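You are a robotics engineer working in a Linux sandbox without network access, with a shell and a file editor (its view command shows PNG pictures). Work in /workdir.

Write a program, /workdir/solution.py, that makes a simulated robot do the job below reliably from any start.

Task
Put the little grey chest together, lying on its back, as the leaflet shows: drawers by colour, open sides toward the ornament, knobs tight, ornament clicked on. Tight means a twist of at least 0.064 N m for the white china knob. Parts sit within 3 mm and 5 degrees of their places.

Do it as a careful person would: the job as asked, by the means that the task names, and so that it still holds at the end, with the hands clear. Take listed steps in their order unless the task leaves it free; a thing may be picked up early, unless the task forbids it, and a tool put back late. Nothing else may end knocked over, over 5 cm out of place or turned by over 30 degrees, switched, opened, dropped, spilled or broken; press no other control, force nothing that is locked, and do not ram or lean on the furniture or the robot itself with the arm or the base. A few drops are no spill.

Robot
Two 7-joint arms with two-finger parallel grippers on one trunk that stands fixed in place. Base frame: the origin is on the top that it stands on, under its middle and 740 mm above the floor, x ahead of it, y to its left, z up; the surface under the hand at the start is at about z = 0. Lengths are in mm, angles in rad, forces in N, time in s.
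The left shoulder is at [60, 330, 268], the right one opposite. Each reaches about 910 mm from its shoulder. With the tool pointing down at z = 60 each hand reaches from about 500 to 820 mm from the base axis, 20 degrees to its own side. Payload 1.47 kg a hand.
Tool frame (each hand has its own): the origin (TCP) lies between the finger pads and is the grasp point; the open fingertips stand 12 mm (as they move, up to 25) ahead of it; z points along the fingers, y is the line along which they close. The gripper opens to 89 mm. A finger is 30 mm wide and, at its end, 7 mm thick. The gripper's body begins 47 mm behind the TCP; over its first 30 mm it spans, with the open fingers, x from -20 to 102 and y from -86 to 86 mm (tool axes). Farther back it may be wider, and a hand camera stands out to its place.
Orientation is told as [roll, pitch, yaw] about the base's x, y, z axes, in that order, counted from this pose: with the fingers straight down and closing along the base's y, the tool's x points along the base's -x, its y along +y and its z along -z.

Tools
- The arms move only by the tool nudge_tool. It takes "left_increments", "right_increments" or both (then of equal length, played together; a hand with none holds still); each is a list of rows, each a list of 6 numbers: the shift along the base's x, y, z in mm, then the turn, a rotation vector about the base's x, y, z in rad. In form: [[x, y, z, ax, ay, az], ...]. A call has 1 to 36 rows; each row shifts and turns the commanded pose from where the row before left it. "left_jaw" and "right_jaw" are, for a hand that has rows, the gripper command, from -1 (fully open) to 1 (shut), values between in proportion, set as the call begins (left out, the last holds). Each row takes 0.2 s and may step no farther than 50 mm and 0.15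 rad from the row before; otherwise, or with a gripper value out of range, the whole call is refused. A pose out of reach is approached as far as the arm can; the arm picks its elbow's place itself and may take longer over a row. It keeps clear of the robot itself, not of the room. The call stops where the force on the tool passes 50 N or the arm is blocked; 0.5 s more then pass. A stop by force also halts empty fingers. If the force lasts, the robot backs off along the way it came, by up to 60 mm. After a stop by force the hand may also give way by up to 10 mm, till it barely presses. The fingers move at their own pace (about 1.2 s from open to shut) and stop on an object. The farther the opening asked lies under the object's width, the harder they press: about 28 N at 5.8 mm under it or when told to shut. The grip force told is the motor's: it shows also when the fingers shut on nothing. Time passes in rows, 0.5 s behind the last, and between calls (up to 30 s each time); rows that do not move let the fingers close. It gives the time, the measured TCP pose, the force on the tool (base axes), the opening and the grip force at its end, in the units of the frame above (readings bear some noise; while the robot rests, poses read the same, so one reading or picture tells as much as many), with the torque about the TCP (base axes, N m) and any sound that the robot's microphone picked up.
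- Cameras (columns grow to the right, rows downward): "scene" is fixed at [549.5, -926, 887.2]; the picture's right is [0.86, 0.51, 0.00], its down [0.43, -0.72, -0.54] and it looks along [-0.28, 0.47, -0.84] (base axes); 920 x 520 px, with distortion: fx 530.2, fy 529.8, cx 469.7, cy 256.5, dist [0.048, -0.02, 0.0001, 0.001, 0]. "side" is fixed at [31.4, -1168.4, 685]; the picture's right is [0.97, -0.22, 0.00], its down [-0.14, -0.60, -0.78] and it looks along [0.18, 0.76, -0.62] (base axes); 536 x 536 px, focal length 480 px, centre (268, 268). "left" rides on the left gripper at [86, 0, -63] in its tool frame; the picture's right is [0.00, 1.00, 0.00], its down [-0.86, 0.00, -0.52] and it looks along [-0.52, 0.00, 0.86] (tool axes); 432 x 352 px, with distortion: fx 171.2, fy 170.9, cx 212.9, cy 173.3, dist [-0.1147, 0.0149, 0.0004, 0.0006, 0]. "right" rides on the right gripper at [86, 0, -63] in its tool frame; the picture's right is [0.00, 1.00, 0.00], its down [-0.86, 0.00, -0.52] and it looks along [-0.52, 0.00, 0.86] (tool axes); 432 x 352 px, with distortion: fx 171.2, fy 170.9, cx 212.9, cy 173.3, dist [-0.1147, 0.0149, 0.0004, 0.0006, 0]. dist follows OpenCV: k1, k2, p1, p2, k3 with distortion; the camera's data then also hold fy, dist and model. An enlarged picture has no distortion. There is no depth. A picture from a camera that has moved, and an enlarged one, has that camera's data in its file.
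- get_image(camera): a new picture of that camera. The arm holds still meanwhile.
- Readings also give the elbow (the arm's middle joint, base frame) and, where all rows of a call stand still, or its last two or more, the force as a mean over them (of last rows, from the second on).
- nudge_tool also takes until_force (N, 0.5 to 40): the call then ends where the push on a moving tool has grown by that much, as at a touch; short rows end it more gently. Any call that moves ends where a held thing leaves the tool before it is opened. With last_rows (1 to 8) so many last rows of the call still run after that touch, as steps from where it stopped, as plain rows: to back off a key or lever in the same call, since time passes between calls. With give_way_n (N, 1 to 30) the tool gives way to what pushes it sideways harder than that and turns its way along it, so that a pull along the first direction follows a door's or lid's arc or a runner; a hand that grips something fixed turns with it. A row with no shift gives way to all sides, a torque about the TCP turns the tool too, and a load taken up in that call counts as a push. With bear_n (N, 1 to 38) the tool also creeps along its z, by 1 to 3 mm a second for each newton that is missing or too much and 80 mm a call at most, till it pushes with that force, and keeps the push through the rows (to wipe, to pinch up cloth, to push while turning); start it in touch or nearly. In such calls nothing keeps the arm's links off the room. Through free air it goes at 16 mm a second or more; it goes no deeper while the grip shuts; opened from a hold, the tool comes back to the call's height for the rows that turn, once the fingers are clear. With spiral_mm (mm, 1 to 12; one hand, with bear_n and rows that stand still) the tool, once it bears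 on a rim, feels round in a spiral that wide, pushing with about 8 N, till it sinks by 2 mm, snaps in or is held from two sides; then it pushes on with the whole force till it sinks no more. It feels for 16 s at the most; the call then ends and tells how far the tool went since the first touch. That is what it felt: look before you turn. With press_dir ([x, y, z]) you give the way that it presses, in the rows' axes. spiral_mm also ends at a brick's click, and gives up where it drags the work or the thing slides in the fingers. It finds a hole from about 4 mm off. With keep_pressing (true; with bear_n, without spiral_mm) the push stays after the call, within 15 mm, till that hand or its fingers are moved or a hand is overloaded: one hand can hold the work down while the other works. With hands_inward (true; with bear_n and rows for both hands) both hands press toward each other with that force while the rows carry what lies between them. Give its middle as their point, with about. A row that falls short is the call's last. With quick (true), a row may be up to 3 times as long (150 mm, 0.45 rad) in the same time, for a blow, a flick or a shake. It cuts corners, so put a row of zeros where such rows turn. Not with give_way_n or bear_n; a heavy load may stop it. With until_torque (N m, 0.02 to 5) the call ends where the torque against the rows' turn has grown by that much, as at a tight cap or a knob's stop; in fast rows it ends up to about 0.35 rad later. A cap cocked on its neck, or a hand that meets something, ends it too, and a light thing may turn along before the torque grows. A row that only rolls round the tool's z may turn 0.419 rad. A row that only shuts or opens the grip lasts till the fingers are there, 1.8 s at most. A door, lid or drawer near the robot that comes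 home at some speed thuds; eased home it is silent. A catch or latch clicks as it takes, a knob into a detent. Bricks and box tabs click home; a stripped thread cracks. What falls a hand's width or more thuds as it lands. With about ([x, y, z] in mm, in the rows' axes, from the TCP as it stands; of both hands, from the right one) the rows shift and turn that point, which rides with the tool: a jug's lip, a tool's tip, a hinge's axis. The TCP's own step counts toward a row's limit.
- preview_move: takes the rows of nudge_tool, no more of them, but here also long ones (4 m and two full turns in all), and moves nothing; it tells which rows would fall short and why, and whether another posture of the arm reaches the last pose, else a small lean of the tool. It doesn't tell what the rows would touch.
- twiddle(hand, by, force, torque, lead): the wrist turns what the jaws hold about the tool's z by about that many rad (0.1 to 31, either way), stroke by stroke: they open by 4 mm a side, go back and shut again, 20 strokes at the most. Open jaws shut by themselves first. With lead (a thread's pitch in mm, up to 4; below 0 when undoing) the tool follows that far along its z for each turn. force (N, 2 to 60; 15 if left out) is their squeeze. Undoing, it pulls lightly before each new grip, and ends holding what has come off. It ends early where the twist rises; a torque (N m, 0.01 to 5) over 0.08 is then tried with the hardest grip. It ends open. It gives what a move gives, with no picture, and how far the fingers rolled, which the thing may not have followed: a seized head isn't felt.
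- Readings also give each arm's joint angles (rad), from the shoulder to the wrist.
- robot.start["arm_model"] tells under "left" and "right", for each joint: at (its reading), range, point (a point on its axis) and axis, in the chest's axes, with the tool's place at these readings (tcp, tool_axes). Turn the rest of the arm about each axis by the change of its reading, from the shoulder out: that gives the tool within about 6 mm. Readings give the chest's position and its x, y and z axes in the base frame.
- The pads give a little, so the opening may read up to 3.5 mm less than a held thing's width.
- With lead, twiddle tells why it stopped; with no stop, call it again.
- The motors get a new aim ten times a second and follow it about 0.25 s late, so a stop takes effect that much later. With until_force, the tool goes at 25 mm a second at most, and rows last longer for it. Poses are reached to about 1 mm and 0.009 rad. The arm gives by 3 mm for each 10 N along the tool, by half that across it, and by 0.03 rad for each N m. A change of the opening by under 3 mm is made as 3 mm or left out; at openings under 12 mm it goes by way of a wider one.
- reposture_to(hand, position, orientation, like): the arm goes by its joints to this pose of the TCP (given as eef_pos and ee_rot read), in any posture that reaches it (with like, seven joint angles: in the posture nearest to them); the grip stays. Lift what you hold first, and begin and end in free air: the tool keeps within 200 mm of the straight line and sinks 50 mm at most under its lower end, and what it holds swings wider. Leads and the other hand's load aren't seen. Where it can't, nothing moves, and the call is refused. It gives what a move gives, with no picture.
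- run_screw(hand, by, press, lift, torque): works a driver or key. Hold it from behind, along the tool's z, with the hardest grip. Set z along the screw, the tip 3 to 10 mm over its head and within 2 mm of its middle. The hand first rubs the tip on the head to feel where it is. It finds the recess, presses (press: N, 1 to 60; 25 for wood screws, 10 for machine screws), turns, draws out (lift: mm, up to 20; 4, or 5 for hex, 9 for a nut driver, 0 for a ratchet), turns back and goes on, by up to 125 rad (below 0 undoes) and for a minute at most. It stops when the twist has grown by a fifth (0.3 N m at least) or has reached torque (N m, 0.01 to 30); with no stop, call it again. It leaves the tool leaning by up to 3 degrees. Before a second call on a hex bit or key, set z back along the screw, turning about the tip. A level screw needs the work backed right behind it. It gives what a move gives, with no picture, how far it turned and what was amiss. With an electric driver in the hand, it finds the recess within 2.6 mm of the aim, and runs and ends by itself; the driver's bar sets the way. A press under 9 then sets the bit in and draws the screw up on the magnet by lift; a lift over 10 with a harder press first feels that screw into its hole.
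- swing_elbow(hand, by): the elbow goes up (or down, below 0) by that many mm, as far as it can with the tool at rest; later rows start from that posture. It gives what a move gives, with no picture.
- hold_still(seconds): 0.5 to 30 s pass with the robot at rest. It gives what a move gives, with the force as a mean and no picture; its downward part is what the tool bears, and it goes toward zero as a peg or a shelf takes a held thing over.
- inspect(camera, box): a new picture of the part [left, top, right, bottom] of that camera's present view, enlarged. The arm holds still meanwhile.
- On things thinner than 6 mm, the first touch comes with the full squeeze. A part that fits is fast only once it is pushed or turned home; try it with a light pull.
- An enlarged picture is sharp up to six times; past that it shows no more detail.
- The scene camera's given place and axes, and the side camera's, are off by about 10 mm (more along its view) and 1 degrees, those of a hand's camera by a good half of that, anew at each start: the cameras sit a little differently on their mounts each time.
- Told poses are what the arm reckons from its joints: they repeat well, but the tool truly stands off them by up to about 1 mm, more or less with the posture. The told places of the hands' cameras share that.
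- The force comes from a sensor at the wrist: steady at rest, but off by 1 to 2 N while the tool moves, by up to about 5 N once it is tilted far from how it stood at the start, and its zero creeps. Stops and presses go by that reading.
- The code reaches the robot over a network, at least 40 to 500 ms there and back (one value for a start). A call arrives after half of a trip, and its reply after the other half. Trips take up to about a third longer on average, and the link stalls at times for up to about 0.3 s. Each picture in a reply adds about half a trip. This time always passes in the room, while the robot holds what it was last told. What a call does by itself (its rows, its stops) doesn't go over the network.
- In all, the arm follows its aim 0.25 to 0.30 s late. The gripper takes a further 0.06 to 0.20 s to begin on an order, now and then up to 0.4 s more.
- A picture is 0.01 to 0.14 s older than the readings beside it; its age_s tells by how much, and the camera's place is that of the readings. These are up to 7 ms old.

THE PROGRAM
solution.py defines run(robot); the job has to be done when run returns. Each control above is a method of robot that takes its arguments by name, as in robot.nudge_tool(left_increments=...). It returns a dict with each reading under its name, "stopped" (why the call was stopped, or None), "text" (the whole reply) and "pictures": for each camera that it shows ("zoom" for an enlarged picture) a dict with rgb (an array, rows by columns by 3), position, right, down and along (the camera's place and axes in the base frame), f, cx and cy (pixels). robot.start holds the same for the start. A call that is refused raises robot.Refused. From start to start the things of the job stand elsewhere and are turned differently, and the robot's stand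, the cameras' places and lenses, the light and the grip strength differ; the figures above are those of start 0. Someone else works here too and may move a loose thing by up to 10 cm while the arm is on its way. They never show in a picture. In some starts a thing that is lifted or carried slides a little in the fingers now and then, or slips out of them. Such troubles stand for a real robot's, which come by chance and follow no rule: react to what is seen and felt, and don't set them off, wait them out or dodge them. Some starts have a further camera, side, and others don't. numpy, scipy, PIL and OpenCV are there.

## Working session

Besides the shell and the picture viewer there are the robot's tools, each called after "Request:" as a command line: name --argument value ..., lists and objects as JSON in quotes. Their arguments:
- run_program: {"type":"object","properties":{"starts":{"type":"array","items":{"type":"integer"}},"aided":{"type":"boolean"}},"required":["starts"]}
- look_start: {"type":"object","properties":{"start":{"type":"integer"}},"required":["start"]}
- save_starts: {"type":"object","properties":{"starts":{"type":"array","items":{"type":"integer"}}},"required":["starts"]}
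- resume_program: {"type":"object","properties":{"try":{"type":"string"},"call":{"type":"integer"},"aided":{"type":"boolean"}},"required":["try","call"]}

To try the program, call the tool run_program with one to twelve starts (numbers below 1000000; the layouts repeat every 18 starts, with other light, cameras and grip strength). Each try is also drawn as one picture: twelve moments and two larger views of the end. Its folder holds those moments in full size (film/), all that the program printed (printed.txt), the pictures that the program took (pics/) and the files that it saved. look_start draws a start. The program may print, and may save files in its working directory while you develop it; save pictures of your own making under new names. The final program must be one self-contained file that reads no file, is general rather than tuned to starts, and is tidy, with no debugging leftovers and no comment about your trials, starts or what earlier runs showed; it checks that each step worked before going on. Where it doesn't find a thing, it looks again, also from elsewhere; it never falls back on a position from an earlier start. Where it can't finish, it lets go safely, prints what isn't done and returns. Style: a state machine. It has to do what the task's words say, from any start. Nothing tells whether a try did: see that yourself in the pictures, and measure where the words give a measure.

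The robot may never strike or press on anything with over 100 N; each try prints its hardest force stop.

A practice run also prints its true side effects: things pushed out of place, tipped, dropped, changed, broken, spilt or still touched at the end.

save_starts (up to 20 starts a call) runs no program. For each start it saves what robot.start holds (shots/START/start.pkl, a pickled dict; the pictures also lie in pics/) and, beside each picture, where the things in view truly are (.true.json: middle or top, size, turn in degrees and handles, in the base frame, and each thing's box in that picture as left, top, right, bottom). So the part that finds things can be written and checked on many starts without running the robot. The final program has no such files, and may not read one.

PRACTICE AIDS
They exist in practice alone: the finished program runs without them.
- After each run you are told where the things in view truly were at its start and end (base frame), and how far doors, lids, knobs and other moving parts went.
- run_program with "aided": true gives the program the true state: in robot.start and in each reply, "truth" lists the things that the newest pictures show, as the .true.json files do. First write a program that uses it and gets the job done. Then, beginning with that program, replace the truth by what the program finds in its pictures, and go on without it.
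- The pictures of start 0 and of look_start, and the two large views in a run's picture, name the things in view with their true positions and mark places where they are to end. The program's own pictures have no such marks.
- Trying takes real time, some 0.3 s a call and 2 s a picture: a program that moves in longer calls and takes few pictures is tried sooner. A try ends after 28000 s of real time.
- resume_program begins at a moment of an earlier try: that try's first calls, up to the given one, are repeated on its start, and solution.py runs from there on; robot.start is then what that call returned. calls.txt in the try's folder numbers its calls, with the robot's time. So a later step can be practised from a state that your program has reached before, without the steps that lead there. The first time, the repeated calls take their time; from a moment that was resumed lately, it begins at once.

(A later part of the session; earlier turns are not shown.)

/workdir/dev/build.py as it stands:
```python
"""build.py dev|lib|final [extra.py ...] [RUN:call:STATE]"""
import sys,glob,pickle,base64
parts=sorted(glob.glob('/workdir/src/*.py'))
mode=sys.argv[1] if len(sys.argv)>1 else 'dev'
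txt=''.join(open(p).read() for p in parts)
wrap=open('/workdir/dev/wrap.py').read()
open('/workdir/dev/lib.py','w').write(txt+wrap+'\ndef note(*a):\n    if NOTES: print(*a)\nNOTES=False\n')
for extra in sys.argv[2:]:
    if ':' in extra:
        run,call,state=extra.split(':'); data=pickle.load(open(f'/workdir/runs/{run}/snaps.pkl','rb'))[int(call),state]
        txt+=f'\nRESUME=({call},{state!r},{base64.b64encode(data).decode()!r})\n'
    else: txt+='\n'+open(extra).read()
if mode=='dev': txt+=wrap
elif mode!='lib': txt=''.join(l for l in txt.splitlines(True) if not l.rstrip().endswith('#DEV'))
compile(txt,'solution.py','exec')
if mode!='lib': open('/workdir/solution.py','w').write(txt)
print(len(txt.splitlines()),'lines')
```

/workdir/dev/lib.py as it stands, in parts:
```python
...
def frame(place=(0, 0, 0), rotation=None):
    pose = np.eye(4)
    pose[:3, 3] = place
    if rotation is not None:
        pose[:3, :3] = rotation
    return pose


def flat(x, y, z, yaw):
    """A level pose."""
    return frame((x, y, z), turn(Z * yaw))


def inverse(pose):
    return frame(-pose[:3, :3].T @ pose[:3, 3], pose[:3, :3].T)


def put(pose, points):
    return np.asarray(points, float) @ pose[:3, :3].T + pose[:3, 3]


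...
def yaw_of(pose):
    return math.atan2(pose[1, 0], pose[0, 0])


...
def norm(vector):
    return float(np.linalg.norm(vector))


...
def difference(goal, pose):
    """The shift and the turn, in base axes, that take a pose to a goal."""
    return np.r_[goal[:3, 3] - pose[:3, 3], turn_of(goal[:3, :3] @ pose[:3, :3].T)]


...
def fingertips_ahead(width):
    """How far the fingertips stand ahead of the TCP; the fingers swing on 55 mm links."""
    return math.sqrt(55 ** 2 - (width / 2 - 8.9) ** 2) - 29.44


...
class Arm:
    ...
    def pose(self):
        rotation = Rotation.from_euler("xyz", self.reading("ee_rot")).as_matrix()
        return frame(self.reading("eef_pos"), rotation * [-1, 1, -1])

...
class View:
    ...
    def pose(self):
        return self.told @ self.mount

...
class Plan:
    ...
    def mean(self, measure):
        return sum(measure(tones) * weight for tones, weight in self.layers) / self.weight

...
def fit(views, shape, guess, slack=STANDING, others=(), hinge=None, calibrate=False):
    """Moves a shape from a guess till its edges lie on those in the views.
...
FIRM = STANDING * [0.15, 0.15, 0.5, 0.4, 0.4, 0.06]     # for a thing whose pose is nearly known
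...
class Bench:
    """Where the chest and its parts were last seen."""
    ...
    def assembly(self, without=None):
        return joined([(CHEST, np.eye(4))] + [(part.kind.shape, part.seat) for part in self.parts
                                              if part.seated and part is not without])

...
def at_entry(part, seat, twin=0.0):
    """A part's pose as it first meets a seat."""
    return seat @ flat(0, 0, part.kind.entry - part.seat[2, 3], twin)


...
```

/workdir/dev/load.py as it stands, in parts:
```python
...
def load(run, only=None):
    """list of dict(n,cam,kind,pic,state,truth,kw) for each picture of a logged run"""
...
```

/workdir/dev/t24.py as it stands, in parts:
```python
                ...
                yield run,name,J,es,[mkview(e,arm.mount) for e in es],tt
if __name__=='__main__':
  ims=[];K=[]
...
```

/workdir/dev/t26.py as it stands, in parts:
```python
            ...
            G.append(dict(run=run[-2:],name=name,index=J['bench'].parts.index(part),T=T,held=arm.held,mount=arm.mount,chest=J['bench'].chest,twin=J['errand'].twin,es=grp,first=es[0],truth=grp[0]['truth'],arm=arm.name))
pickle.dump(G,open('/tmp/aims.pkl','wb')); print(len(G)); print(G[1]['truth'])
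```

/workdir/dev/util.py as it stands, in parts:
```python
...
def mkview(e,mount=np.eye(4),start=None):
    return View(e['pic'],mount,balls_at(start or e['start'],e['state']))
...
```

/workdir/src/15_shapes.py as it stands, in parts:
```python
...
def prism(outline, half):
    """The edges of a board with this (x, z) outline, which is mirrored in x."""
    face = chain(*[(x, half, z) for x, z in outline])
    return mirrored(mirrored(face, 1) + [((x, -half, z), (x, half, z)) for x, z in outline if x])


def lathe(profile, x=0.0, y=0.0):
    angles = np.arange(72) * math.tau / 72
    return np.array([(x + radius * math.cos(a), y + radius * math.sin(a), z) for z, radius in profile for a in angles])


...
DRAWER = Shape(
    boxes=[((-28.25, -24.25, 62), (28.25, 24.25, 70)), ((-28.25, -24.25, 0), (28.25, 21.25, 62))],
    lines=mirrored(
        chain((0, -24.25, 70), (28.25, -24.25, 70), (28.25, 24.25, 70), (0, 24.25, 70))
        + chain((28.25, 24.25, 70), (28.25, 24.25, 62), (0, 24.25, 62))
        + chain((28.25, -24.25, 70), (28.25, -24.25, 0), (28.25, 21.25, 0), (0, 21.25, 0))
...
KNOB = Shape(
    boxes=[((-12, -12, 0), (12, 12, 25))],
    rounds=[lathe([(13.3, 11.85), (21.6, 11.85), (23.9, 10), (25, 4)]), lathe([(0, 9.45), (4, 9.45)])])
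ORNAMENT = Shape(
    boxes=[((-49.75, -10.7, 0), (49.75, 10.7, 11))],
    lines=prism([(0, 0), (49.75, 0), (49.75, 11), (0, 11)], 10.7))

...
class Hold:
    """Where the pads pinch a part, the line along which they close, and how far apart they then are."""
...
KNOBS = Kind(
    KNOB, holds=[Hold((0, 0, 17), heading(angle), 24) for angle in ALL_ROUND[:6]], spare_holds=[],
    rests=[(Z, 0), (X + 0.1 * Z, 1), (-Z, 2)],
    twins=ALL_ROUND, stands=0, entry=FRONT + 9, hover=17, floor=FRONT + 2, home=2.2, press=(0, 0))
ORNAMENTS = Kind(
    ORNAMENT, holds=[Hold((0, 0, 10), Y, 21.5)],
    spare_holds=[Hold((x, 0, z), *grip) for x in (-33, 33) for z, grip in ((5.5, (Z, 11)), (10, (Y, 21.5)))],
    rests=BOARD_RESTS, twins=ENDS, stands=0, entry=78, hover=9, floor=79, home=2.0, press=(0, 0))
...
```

View /workdir/v/a.png

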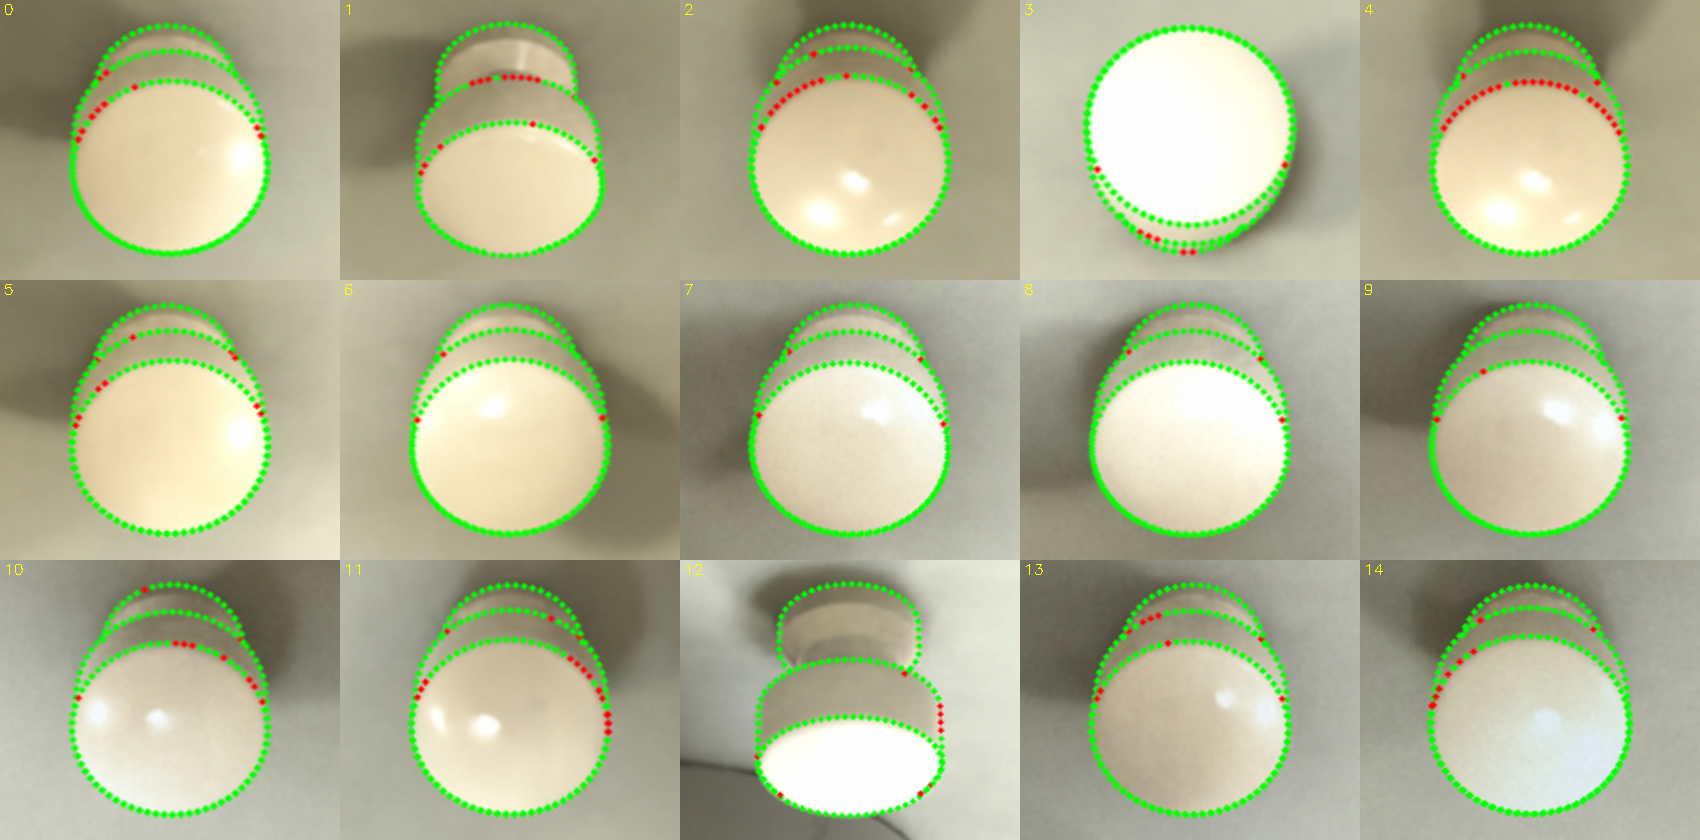

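```bash
cd /workdir && python - <<'E'
from dev.ed import *
sub('15_shapes.py','rounds=[lathe([(13.3, 11.85), (21.6, 11.85), (23.9, 10), (25, 4)]), lathe([(0, 9.45), (4, 9.45)])])',
'rounds=[lathe([(13.5, 11.9), (21.9, 11.9), (23.7, 10.2), (25, 4)]), lathe([(22.2, 11.75)]),\n            lathe([(0, 9.4), (4, 9.4)])])',
'boxes=[((-49.75, -10.7, 0), (49.75, 10.7, 11))]','boxes=[((-50, -11, 0), (50, 11, 11))]',
'prism([(0, 0), (49.75, 0), (49.75, 11), (0, 11)], 10.7)','prism([(0, 0), (50, 0), (50, 11), (0, 11)], 11)',
'holds=[Hold((0, 0, 10), Y, 21.5)]','holds=[Hold((0, 0, 10), Y, 22)]','(10, (Y, 21.5))','(10, (Y, 22))')
E
cd dev; python build.py lib; cat > t28.py <<'E'
from util import *
np.set_printoptions(suppress=True,linewidth=200,precision=2)
G=pickle.load(open('/tmp/aims.pkl','rb'))
def prep(g):
    B=Bench(); B.chest=g['chest']; part=B.parts[g['index']]
    for p in B.parts[:g['index']]: p.seated=True
    V=[mkview(e,g['mount']) for e in g['es']]
    return B,part,V
def truth(g,part,B):
    word={'white':'knob','wood':'divider','gold':'ornam'}.get(part.colour,part.colour); est=put(g['T']@g['held'],part.kind.shape.middle)
    c=[t for t in g['truth'] if word in t['name']]
    if not c: return None
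    t=min(c,key=lambda t:norm(t['centre']-est)); R=(g['T']@g['held'])[:3,:3]
    if norm(t['centre']-est)>15: return None
    foot=t['centre']-R[:,2]*part.kind.shape.middle[2]
    ch=[t for t in g['truth'] if 'chest' in t['name']][0]; C=flat(*ch['centre'][:2],0,yaw_of(B.chest))@frame((0,-7,0)); seat=put(C@part.seat,[0,0,0])
    if part.kind is KNOBS: seat=np.array([t for t in g['truth'] if part.name.split()[0] in t['name']][0]['centre'])
    return foot,seat
def held_fit(g,part,V,H):
    T=g['T']; pads=T@frame(Z*(fingertips_ahead(part.kind.holds[0].width)-6)); shape=part.kind.shape
    firm=fit(V,shape,T@g['held'],np.array(H[0]),hinge=pads); loose=fit(V,shape,T@g['held'],np.array(H[1]),hinge=pads)
    return firm,loose
if __name__=='__main__':
  out={}
  for g in G[int(sys.argv[1])::2]:
    B,part,V=prep(g); tr=truth(g,part,B)
    firm,loose=held_fit(g,part,V,([2.1,2.1,.3,.001,.002,.004],[2.1,2.1,6,.001,.004,.004]))
    best=loose if loose.support>firm.support+.05 else firm
    f3=fit(V,part.kind.shape,best.pose,np.array([1,1,1,.006,.006,.004]),hinge=g['T']@frame(Z*20))
    s=f"{g['run']} {g['name'].replace('drawer','d')[:12]:12} {firm.support:.2f} {loose.support:.2f} {f3.support:.2f} dz{difference(inverse(g['T'])@firm.pose,g['held'])[2]:5.1f}{difference(inverse(g['T'])@loose.pose,g['held'])[2]:5.1f}"
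    if tr is None: print(s); continue
    s+=f" true{tr[0][2]-(g['T']@g['held'])[2,3]:5.1f}"; E=[]
    for sl in (FIRM,np.array([1,1,2,.006,.006,.008])):
        ch=fit(V,B.assembly(),B.chest,sl,[(part.kind.shape,best.pose)]); seat=at_entry(part,ch.pose@part.seat)
        if part.kind is KNOBS:
            d=fit(V,DRAWER,ch.pose@part.seat@frame(-Z*70),np.array([.8,.8,.2,.001,.001,.015]),[(KNOB,best.pose),(B.assembly(),ch.pose)]); seat=d.pose@frame(Z*79)
        for P in (best.pose,f3.pose):
            e=g['T'][:3,:3].T@(((P[:3,3]-seat[:3,3])-(tr[0]-tr[1]))*[1,1,0]); E.append(e[:2])
        s+=f' | {ch.support:.2f} z{ch.pose[2,3]:4.1f} {E[-2].round(1)}{E[-1].round(1)}'
    print(s,flush=True); out[g['run'],g['name']]=np.array(E)
  pickle.dump(out,open(f'/tmp/o{sys.argv[1]}.pkl','wb'))
E
export OMP_NUM_THREADS=1; (python t28.py 0 > /tmp/a0 2>&1 & python t28.py 1 > /tmp/a1 2>&1; wait); cat /tmp/a0 /tmp/a1 | sort -s -k1,1 | sed 's/  */ /g; s/0\././g'; python - <<'E'
import pickle,numpy as np
o={**pickle.load(open('/tmp/o0.pkl','rb')),**pickle.load(open('/tmp/o1.pkl','rb'))}
for w in('divider','drawer','knob'):
    E=np.array([v for (r,n),v in o.items() if n.endswith(w)]); print(w,'mean',E.mean(0).round(2).tolist(),'sd',E.std(0).round(2).tolist())
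E
```

```text
1745 lines
37 right short .84 .93 .94 dz .0 -1.8 true .5 | .90 z .5 [ 1. -.][.9 . ] | .90 z .5 [ 1. -.][.9 . ]
37 green d .57 .89 .89 dz -.0 3.8 true .6 | .94 z-.2 [-.9 .3][-.9 -. ] | .94 z-.2 [-.9 .3][-.9 -. ]
37 pink d .95 .96 .95 dz .5 .5 true 3.6 | .94 z .5 [-.9 -.6][-1. -.8] | .91 z .7 [-1.1 -.8][-1.2 -.9]
37 blue d .92 .92 .92 dz -.0 -.1 true 4.0 | .94 z .4 [.3 . ][.2 .1] | .94 z .4 [ .3 -.2][ .2 -.1]
37 green d's kn .87 .86 .86 dz .2 .4 true -.5 | .86 z-.1 [ .2 -.5][ . -.5] | .86 z-.3 [ .2 -.5][ .1 -.5]
37 pink d's kno .83 .83 .83 dz .4 .7 true .1 | .81 z-.1 [ .4 -.6][ .1 -.6] | .82 z-.1 [ .4 -.6][ .1 -.6]
37 blue d's kno .86 .85 .86 dz .2 .3 true -.2 | .84 z .2 [-.1 -.6][-.2 -.6] | .84 z .1 [-.2 -.5][-.3 -.5]
37 ornament 1.00 1.00 1.00 dz -.4 -.6
37 long divider .97 .97 .96 dz .1 .3 true .2 | .92 z .4 [.6 .2][.4 .9] | .92 z .4 [.6 .1][.5 .8]
37 left short d .79 .87 .87 dz -.1 -1.7 true .2 | .95 z .6 [.9 .8][.6 .8] | .94 z .6 [1. .8][.6 .8]
37 yellow d .52 .89 .93 dz .8 4.1 true .6 | .95 z .2 [-.7 .3][-.6 -.1] | .95 z .2 [-.6 .2][-.6 -.2]
37 purple d .84 .85 .85 dz .2 .3 true 3.9 | .85 z .0 [-.6 -. ][-.5 .1] | .87 z .1 [-.6 . ][-.5 .2]
37 teal d .93 .93 .93 dz .4 .4 true 3.7 | .89 z .3 [-.8 -.4][-.8 -.5] | .89 z .4 [-.9 -.5][-.8 -.5]
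37 yellow d's k .85 .88 .87 dz .5 1.0 true -.1 | .76 z-.1 [.2 .3][-.2 .3] | .77 z-.2 [.2 .3][-.2 .3]
37 purple d's k .88 .88 .88 dz .0 .1 true -.1 | .81 z .6 [ .2 -.4][ .2 -.4] | .81 z .6 [ .2 -.4][ .2 -.4]
37 teal d's kno .87 .86 .86 dz -.2 -.5 true .5 | .80 z 1.7 [-.1 -.2][ . -.2] | .80 z 1.8 [-.1 -.2][ .1 -.2]
37 ornament .98 .99 .99 dz .0 .3
39 long divider .89 .93 .93 dz .1 .1 true .3 | .90 z .2 [.5 .7][.1 .8] | .90 z .2 [.5 .7][.2 .9]
39 left short d .78 .94 .94 dz -.0 -.5 true .7 | .91 z-.4 [-.7 .1][-.9 .2] | .90 z-.4 [-.7 .1][-.9 .2]
39 yellow d .90 .91 .91 dz -.7 -.8 true 4.7 | .93 z .3 [-.4 -.7][-.2 -.8] | .93 z .3 [-.3 -.8][-.2 -.9]
39 purple d .90 .90 .90 dz -.7 -.8 true 4.8 | .87 z .8 [-.2 .1][-.1 .2] | .88 z 1.0 [-.4 .1][-.3 .2]
39 teal d .92 .93 .93 dz -.6 -.7 true 4.3 | .87 z .6 [-. .2][.2 .2] | .93 z .6 [. .2][.2 .2]
39 yellow d's k .80 .78 .80 dz .1 .2 true .2 | .81 z .8 [-.9 -.1][-1. -.1] | .82 z .7 [-.8 -.1][-.9 -.1]
39 purple d's k .89 .87 .88 dz .3 .7 true -.5 | .73 z 1.0 [ .8 -.1][ .5 -.1] | .73 z 1.0 [ .7 -.1][ .5 -.1]
39 teal d's kno .87 .89 .88 dz .2 .4 true -.3 | .77 z .6 [-.6 -.6][-.8 -.6] | .77 z .7 [-.6 -.6][-.8 -.6]
39 ornament .90 .99 .99 dz -.2 -.8
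39 right short .77 .88 .90 dz .1 -.7 true .3 | .90 z-.3 [-.3 .7][-.4 .9] | .90 z-.2 [-.3 .9][-.4 1.1]
39 green d .94 .94 .95 dz -.3 -.3 true 4.7 | .92 z .8 [ . -.][ . -.1] | .93 z .8 [ .1 -. ][ .1 -.1]
39 pink d .94 .94 .94 dz -.6 -.7 true 5.0 | .85 z .1 [ .3 -. ][ .4 -. ] | .89 z-.1 [.6 .1][.7 .1]
39 blue d .90 .91 .91 dz -.3 -.4 true 4.7 | .96 z .4 [-.9 .3][-1. .3] | .96 z .4 [-.9 .3][-.9 .3]
39 green d's kn .86 .86 .86 dz .0 .0 true .3 | .80 z 1.0 [-.6 .8][-.6 .8] | .80 z 1.3 [-.4 .9][-.4 1. ]
39 pink d's kno .84 .85 .84 dz -.1 -.2 true .5 | .85 z .5 [-.1 -.2][ . -.2] | .87 z .3 [ . -.2][ .1 -.2]
39 blue d's kno .84 .83 .84 dz -.1 -.3 true .4 | .88 z .6 [-.4 .1][-.3 .1] | .88 z .6 [-.4 . ][-.3 .1]
39 ornament .90 .99 .99 dz -.2 -1.3
40 long divider .79 .80 .80 dz -.1 -.6 true .5 | .86 z .8 [ .8 -.4][ .5 -.6] | .86 z .8 [ .8 -.4][ .5 -.6]
40 left short d .56 .74 .74 dz .1 .5 true .3 | .93 z 1.2 [ .3 -. ][ .2 -.1] | .93 z 1.1 [ .3 -. ][ .2 -.1]
40 yellow d .90 .91 .90 dz -.5 -.5 true 4.7 | .94 z .7 [. .5][.1 .4] | .94 z .7 [.1 .7][.1 .6]
40 purple d .84 .85 .85 dz -.7 -.8 true 4.6 | .90 z .3 [-. .6][.2 .6] | .90 z .3 [-. .6][.2 .6]
40 teal d .87 .87 .87 dz -.5 -.6 true 4.2 | .82 z .6 [ .2 -.1][ .3 -. ] | .82 z .7 [ .1 -.2][ .2 -.1]
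40 yellow d's k .86 .87 .88 dz -.3 -.8 true .5 | .74 z .3 [-.9 -.5][-.6 -.6] | .76 z .1 [-.8 -.5][-.5 -.6]
40 purple d's k .77 .79 .79 dz -.2 -.7 true -.1 | .86 z .1 [-.2 . ][ .1 -. ] | .86 z .1 [-.2 .1][.1 . ]
40 right short .62 .70 .70 dz -.1 -2.0 true .7 | .91 z .7 [-.2 -.5][-.5 -.4] | .91 z .7 [-.2 -.4][-.5 -.4]
40 green d .90 .90 .90 dz -.8 -.9 true 4.9 | .91 z .9 [. .2][.2 .2] | .90 z .9 [.1 .2][.2 .2]
40 pink d .97 .96 .97 dz -.5 -.5 true 4.4 | .97 z .5 [-.9 .2][-.9 .2] | .94 z .7 [-1.1 . ][-1.1 . ]
40 blue d .87 .87 .87 dz -.6 -.7 true 4.3 | .86 z .6 [-.6 .4][-.5 .4] | .86 z .6 [-.6 .4][-.5 .4]
40 green d's kn .46 .79 .78 dz -.1 5.2 true -5.7 | .79 z .4 [ .4 -.2][ .4 -.2] | .81 z .3 [ .4 -.2][ .4 -.2]
40 pink d's kno .81 .80 .82 dz -.0 -.1 true -.4 | .77 z .5 [-1. -.5][-.9 -.5] | .77 z .5 [-.9 -.5][-.8 -.5]
40 blue d's kno .42 .78 .77 dz .1 -.5 true -.5 | .80 z 1.1 [-.4 . ][-.2 . ] | .80 z 1.1 [-.4 . ][-.2 . ]
48 long divider .77 .79 .79 dz -.1 -.3 true .1 | .90 z .4 [.8 .5][.5 .6] | .90 z .4 [.8 .6][.5 .7]
48 left short d .77 .84 .90 dz -.2 -1.2 true -.5 | .89 z .0 [1. .3][1.2 .4] | .89 z-.0 [1. .3][1.2 .4]
48 yellow d .92 .92 .92 dz -.2 -.2 true 4.3 | .91 z .8 [.1 .2][.1 .2] | .91 z .7 [ .1 -.1][ .2 -.1]
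48 purple d .92 .91 .91 dz -.7 -.8 true 4.8 | .86 z .6 [-.1 .3][. .4] | .86 z .3 [-.7 .2][-.6 .3]
48 teal d .94 .94 .95 dz -.2 -.3 true 4.8 | .93 z .6 [-.9 .4][-.9 .5] | .92 z .6 [-.8 .4][-.8 .5]
48 yellow d's k .82 .82 .82 dz -.0 -.0 true -.6 | .75 z .7 [ .6 -.9][ .6 -.9] | .75 z .8 [ .6 -.8][ .6 -.8]
48 purple d's k .83 .84 .84 dz -.4 -.8 true .2 | .78 z .3 [-.3 -.5][ . -.5] | .78 z .3 [-.3 -.5][ . -.5]
48 teal d's kno .85 .86 .87 dz .1 .3 true .4 | .83 z .2 [-. -.2][-.1 -.3] | .84 z .2 [-.1 -.2][-.2 -.3]
48 ornament .84 .97 .98 dz .5 2.1
48 right short .61 .85 .82 dz -.0 4.8 true -5.7 | .91 z .1 [.6 .1][1.1 .2] | .91 z .1 [.6 .2][1.2 .3]
48 green d .87 .88 .87 dz -.4 -.4 true 4.3 | .90 z .8 [-.1 -.4][-. -.4] | .91 z .8 [-. -.4][ . -.4]
48 pink d .95 .95 .95 dz -.6 -.7 true 4.6 | .89 z .7 [ .2 -.7][ .3 -.7] | .91 z .8 [ .3 -.7][ .4 -.7]
48 blue d .90 .91 .91 dz -.3 -.4 true 4.3 | .85 z .6 [ .2 -.4][ .3 -.7] | .85 z .6 [ .2 -.4][ .2 -.6]
48 green d's kn .86 .86 .86 dz -.1 -.2 true .4 | .73 z 1.4 [-.2 -.2][-.2 -.2] | .75 z 1.1 [ .1 -.2][ .2 -.2]
48 pink d's kno .83 .83 .84 dz .0 .1 true -.4 | .79 z .4 [-.5 . ][-.5 . ] | .80 z .5 [-.5 . ][-.6 . ]
48 blue d's kno .85 .84 .84 dz -.2 -.4 true -.3 | .79 z .6 [.2 .8][.3 .8] | .79 z .5 [.2 .8][.3 .8]
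48 ornament .99 .99 .99 dz -.3 -.5
divider mean [[0.45, 0.21], [0.32, 0.31], [0.45, 0.24], [0.32, 0.35]] sd [[0.53, 0.4], [0.62, 0.51], [0.53, 0.41], [0.62, 0.5]]
drawer mean [[-0.28, 0.02], [-0.21, -0.01], [-0.3, -0.01], [-0.23, -0.04]] sd [[0.44, 0.38], [0.47, 0.41], [0.5, 0.4], [0.52, 0.43]]
knob mean [[-0.15, -0.19], [-0.14, -0.19], [-0.12, -0.18], [-0.11, -0.18]] sd [[0.45, 0.41], [0.41, 0.41], [0.45, 0.42], [0.41, 0.42]]
```

```bash
cd /workdir && wc -l src/* && cat src/00_head.py src/10_geom.py src/15_shapes.py
```

```text
   15 src/00_head.py
   89 src/10_geom.py
  184 src/15_shapes.py
  214 src/20_arm.py
  123 src/25_room.py
   57 src/30_view.py
   95 src/32_find.py
  185 src/35_fit.py
   98 src/40_bench.py
  137 src/50_plan.py
  130 src/55_crew.py
  418 src/60_job.py
 1745 total
"""Puts the little grey chest together as its leaflet shows.

Lengths are in mm, angles in rad, forces in N; poses are 4 x 4 matrices in the base frame.
"""

import itertools
import math
from contextlib import contextmanager, suppress
from dataclasses import dataclass, field, replace
from enum import Enum, auto

import cv2
import numpy as np
from scipy import ndimage
from scipy.spatial.transform import Rotation


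# ---------------------------------------------------------------- geometry

X, Y, Z = np.eye(3)


def turn(vector):
    """The rotation matrix of a rotation vector."""
    return cv2.Rodrigues(np.asarray(vector, float))[0]


def turn_of(matrix):
    """The rotation vector of a rotation matrix."""
    return Rotation.from_matrix(matrix).as_rotvec()


def frame(place=(0, 0, 0), rotation=None):
    pose = np.eye(4)
    pose[:3, 3] = place
    if rotation is not None:
        pose[:3, :3] = rotation
    return pose


def flat(x, y, z, yaw):
    """A level pose."""
    return frame((x, y, z), turn(Z * yaw))


def inverse(pose):
    return frame(-pose[:3, :3].T @ pose[:3, 3], pose[:3, :3].T)


def put(pose, points):
    return np.asarray(points, float) @ pose[:3, :3].T + pose[:3, 3]


def shifted(pose, by):
    return frame(pose[:3, 3] + by, pose[:3, :3])


def yaw_of(pose):
    return math.atan2(pose[1, 0], pose[0, 0])


def wrap(angle):
    return (angle + math.pi) % math.tau - math.pi


def norm(vector):
    return float(np.linalg.norm(vector))


def heading(angle):
    return np.array([math.cos(angle), math.sin(angle), 0.0])


def bearing(vector):
    return math.atan2(vector[1], vector[0])


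def pointing_down(place, camera_side, lean=0.0):
    """A tool pose; a positive lean tips the hand's body toward its camera's side."""
    return frame(place, turn(Z * camera_side) @ turn(Y * lean) @ np.diag([1.0, -1.0, -1.0]))


def difference(goal, pose):
    """The shift and the turn, in base axes, that take a pose to a goal."""
    return np.r_[goal[:3, 3] - pose[:3, 3], turn_of(goal[:3, :3] @ pose[:3, :3].T)]


def changed(pose, change):
    """A pose after a shift and a turn in base axes."""
    return frame(pose[:3, 3] + change[:3], turn(change[3:]) @ pose[:3, :3])


def slid(pose, fitted):
    """A pose that lies as it did, but at the place and heading of a fitted one."""
    return changed(pose, difference(fitted, pose) * [1, 1, 0, 0, 0, 1])


def apart(goal, pose, lever):
    """How far two poses differ, as seen from points `lever` mm round them."""
    return norm(difference(goal, pose) * [1, 1, 1, lever, lever, lever])


def unit(vectors):
    return vectors / np.maximum(np.linalg.norm(vectors, axis=-1, keepdims=True), 1e-9)


# ---------------------------------------------------------------- the parts and the leaflet's plan

@dataclass
class Shape:
    """A part's form, with its origin under its middle as it stands in the finished chest."""
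    boxes: list                                   # (low, high) corners of its solid pieces
    lines: list = field(default_factory=list)     # the ends of its straight edges
    rounds: list = field(default_factory=list)    # points on its convex, round pieces

    def __post_init__(self):
        self.boxes = np.array(self.boxes, float)
        self.lines = np.array(self.lines, float).reshape(-1, 2, 3)
        self.low, self.high = self.boxes[:, 0].min(axis=0), self.boxes[:, 1].max(axis=0)
        self.middle = (self.low + self.high) / 2
        self.corners = self.surround(0)

    def surround(self, margin):
        """The corners of a box that stands off it by a margin."""
        return np.array(list(itertools.product(*zip(self.low - margin, self.high + margin))))

    def pieces(self):
        """The points that span each of its convex pieces."""
        return self.rounds + [np.array(list(itertools.product(*box.T))) for box in self.boxes if len(self.lines)]

    def balls(self):
        """Balls (x, y, z, radius) that fill the box round it."""
        grid = [np.linspace(low, high, 2 + int((high - low) / 18)) for low, high in zip(self.low, self.high)]
        return np.array([(*point, 8) for point in itertools.product(*grid)])

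    def lying(self, up):
        """Its pose on the bench, its middle over the origin, with this direction of its own pointing up."""
        axis = np.cross(up, Z)
        rotation = turn(unit(axis if norm(axis) else X) * math.atan2(norm(axis), up[2]))
        lowest = (np.vstack(self.pieces()) @ rotation[2]).min()
        return frame(np.r_[-(rotation @ self.middle)[:2], -lowest], rotation)


def chain(*points):
    return list(zip(points, points[1:]))


def mirrored(lines, axis=0):
    return lines + [np.array(line, float) * (1 - 2 * np.eye(3)[axis]) for line in lines]


def prism(outline, half):
    """The edges of a board with this (x, z) outline, which is mirrored in x."""
    face = chain(*[(x, half, z) for x, z in outline])
    return mirrored(mirrored(face, 1) + [((x, -half, z), (x, half, z)) for x, z in outline if x])


def lathe(profile, x=0.0, y=0.0):
    angles = np.arange(72) * math.tau / 72
    return np.array([(x + radius * math.cos(a), y + radius * math.sin(a), z) for z, radius in profile for a in angles])


RIM, FLOOR, FRONT = 71.0, 5.0, 75.0
PEGS = (32.0, 70.5)
CHEST = Shape(
    boxes=[((-104, -66, 0), (104, 86, FLOOR)), ((-104, -66, 0), (104, -53, RIM)), ((-104, 53, 0), (104, 86, RIM)),
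           ((-104, -66, 0), (-93, 86, RIM)), ((93, -66, 0), (104, 86, RIM)), ((-111, 86, 0), (111, 94, 78))],
    lines=mirrored(
        mirrored(chain((0, 53, RIM), (28.5, 53, RIM), (28.5, 53, FLOOR))
                 + chain((35.5, 53, FLOOR), (35.5, 53, RIM), (93, 53, RIM), (93, 3.5, RIM), (93, 3.5, FLOOR)), 1)
        + chain((0, -66, RIM), (104, -66, RIM), (104, 86, RIM))
        + chain((104, -66, RIM), (104, -66, 0), (104, 86, 0))),
    rounds=[lathe([(RIM, 2.5), (76.6, 2.5), (78, 1.1)], side * PEGS[0], PEGS[1]) for side in (-1, 1)])
LONG_DIVIDER = Shape(
    boxes=[((-95.25, -3, 0), (95.25, 3, 33)), ((-28.5, -3, 0), (28.5, 3, 66)),
           ((-95.25, -3, 0), (-35.5, 3, 66)), ((35.5, -3, 0), (95.25, 3, 66))],
    lines=prism([(0, 0), (95.25, 0), (95.25, 66), (35.5, 66), (35.5, 33), (28.5, 33), (28.5, 66), (0, 66)], 3))
SHORT_DIVIDER = Shape(
    boxes=[((-55.25, -3, 33), (55.25, 3, 66)), ((-55.25, -3, 0), (-3.5, 3, 66)), ((3.5, -3, 0), (55.25, 3, 66))],
    lines=prism([(0, 33), (3.5, 33), (3.5, 0), (55.25, 0), (55.25, 66), (0, 66)], 3))
DRAWER = Shape(
    boxes=[((-28.25, -24.25, 62), (28.25, 24.25, 70)), ((-28.25, -24.25, 0), (28.25, 21.25, 62))],
    lines=mirrored(
        chain((0, -24.25, 70), (28.25, -24.25, 70), (28.25, 24.25, 70), (0, 24.25, 70))
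        + chain((28.25, 24.25, 70), (28.25, 24.25, 62), (0, 24.25, 62))
        + chain((28.25, -24.25, 70), (28.25, -24.25, 0), (28.25, 21.25, 0), (0, 21.25, 0))
        + chain((28.25, 21.25, 0), (28.25, 21.25, 62)) + chain((0, -24.25, 0), (28.25, -24.25, 0))
        + chain((0, 21.25, 4), (24.25, 21.25, 4), (24.25, 21.25, 62))),
    rounds=[lathe([(70, 3), (78, 3), (79, 2)])])
KNOB = Shape(
    boxes=[((-12, -12, 0), (12, 12, 25))],
    rounds=[lathe([(13.5, 11.9), (21.9, 11.9), (23.7, 10.2), (25, 4)]), lathe([(22.2, 11.75)]),
            lathe([(0, 9.4), (4, 9.4)])])
ORNAMENT = Shape(
    boxes=[((-50, -11, 0), (50, 11, 11))],
    lines=prism([(0, 0), (50, 0), (50, 11), (0, 11)], 11))

# A colour is its (red over green, blue over green) logarithm, taken against the table's.
COLOURS = {"pink": (0.47, 0.19), "purple": (0.37, 0.53), "blue": (-0.32, 0.53), "teal": (-0.82, 0.04),
           "green": (-0.43, -0.50), "yellow": (0.20, -0.83), "wood": (0.27, -0.40), "gold": (0.22, -0.58)}


def joined(pieces):
    """One shape made of (shape, pose) pieces that stand square to each other."""
    return Shape(boxes=[np.sort(put(pose, box), axis=0) for shape, pose in pieces for box in shape.boxes],
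                 lines=[put(pose, line) for shape, pose in pieces for line in shape.lines])


@dataclass(eq=False)
class Hold:
    """Where the pads pinch a part, the line along which they close, and how far apart they then are."""
    centre: tuple
    across: np.ndarray
    width: float

    @property
    def opening(self):
        return self.width + 16


@dataclass(eq=False)
class Kind:
    """How parts of one kind lie, are held and go into the chest."""
    shape: Shape
    holds: list         # in which it can be put into its seat
    spare_holds: list   # in which it can only be moved about
    rests: list         # the ways it may lie: what points up, and how many quarter turns set it upright
    twins: tuple        # the turns about its z that leave it the same
    stands: float       # the height of its foot before it is first taken
    entry: float        # the height of its foot where it first meets its seat
    hover: float        # the gap above that from which the seat is sighted
    floor: float        # how low the fingertips may go over the chest
    home: float         # how deep it has to go before it is let go
    press: tuple        # the x on it and the fingers' opening at which its top is pressed and felt

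    def all_rests(self):
        """Each pose in which it may lie: as it is supplied, and on the bare bench."""
        return [frame(Z * self.stands)] + [self.shape.lying(up) for up, _ in self.rests[not self.stands:]]

    def nearest_twin(self, pose, other):
        """Of the poses in which a part would look just as in this one, that nearest to another."""
        twins = [turn_of(pose[:3, :3].T @ other[:3, :3])[2]] if len(self.twins) > 2 else self.twins
        return min((pose @ flat(0, 0, 0, twin) for twin in twins), key=lambda twin: apart(twin, other, 100))


ENDS, ALL_ROUND = (0, math.pi), tuple(np.arange(12) * math.tau / 12)
BOARD_RESTS = [(Z, 0), (X, 1), (-X, 1), (Y, 2), (-Y, 2)]
LONG_DIVIDERS, SHORT_DIVIDERS = (
    Kind(shape, holds=[Hold((0, 0, 56), Y, 6)],
         spare_holds=[Hold((x, 0, z), *grip) for x in (-far, far) for z, grip in ((33, (Z, 66)), (45, (Y, 6)))],
         rests=BOARD_RESTS, twins=ENDS, stands=8, entry=RIM, hover=7, floor=RIM + 1.5, home=38, press=(press, 0))
    for shape, far, press in ((LONG_DIVIDER, 70, 0), (SHORT_DIVIDER, 38, 22)))
DRAWERS = Kind(
    DRAWER, holds=[Hold((0, 0, 62), X, 56.5)],
    spare_holds=[Hold((0, 0, 63), Y, 48.5), Hold((0, -2, 20), X, 56.5)],
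    rests=[(Z, 0), (X, 1), (-X, 1), (Y, 1), (0.048 * Z - Y, 1), (0.37 * Y - Z, 2), (-0.37 * Y - Z, 2)],
    twins=(0,), stands=0, entry=RIM, hover=9, floor=FRONT + 1.5, home=30, press=(0, 20))
KNOBS = Kind(
    KNOB, holds=[Hold((0, 0, 17), heading(angle), 24) for angle in ALL_ROUND[:6]], spare_holds=[],
    rests=[(Z, 0), (X + 0.1 * Z, 1), (-Z, 2)],
    twins=ALL_ROUND, stands=0, entry=FRONT + 9, hover=17, floor=FRONT + 2, home=2.2, press=(0, 0))
ORNAMENTS = Kind(
    ORNAMENT, holds=[Hold((0, 0, 10), Y, 22)],
    spare_holds=[Hold((x, 0, z), *grip) for x in (-33, 33) for z, grip in ((5.5, (Z, 11)), (10, (Y, 22)))],
    rests=BOARD_RESTS, twins=ENDS, stands=0, entry=78, hover=9, floor=79, home=2.0, press=(0, 0))


@dataclass(eq=False)
class Part:
    name: str
    kind: Kind
    colour: str
    seat: np.ndarray            # its place in the chest's frame, whose y points to the ornament
    pose: np.ndarray = None     # where it was last seen
    seated: bool = False
    done: bool = False


def leaflet():
    """The parts, in the order of the leaflet's steps."""
    cells = {"green": (64, 28), "yellow": (0, 28), "pink": (-64, 28),
             "purple": (64, -28), "blue": (0, -28), "teal": (-64, -28)}
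    return ([Part("long divider", LONG_DIVIDERS, "wood", flat(0, 0, FLOOR, 0))]
            + [Part(f"{side} short divider", SHORT_DIVIDERS, "wood", flat(x, 0, FLOOR, math.pi / 2))
               for side, x in (("right", 32), ("left", -32))]
            + [Part(f"{colour} drawer", DRAWERS, colour, flat(*at, FLOOR, 0)) for colour, at in cells.items()]
            + [Part(f"{colour} drawer's knob", KNOBS, "white", flat(*at, FRONT, 0)) for colour, at in cells.items()]
            + [Part("ornament", ORNAMENTS, "gold", flat(0, PEGS[1], RIM, 0))])
```

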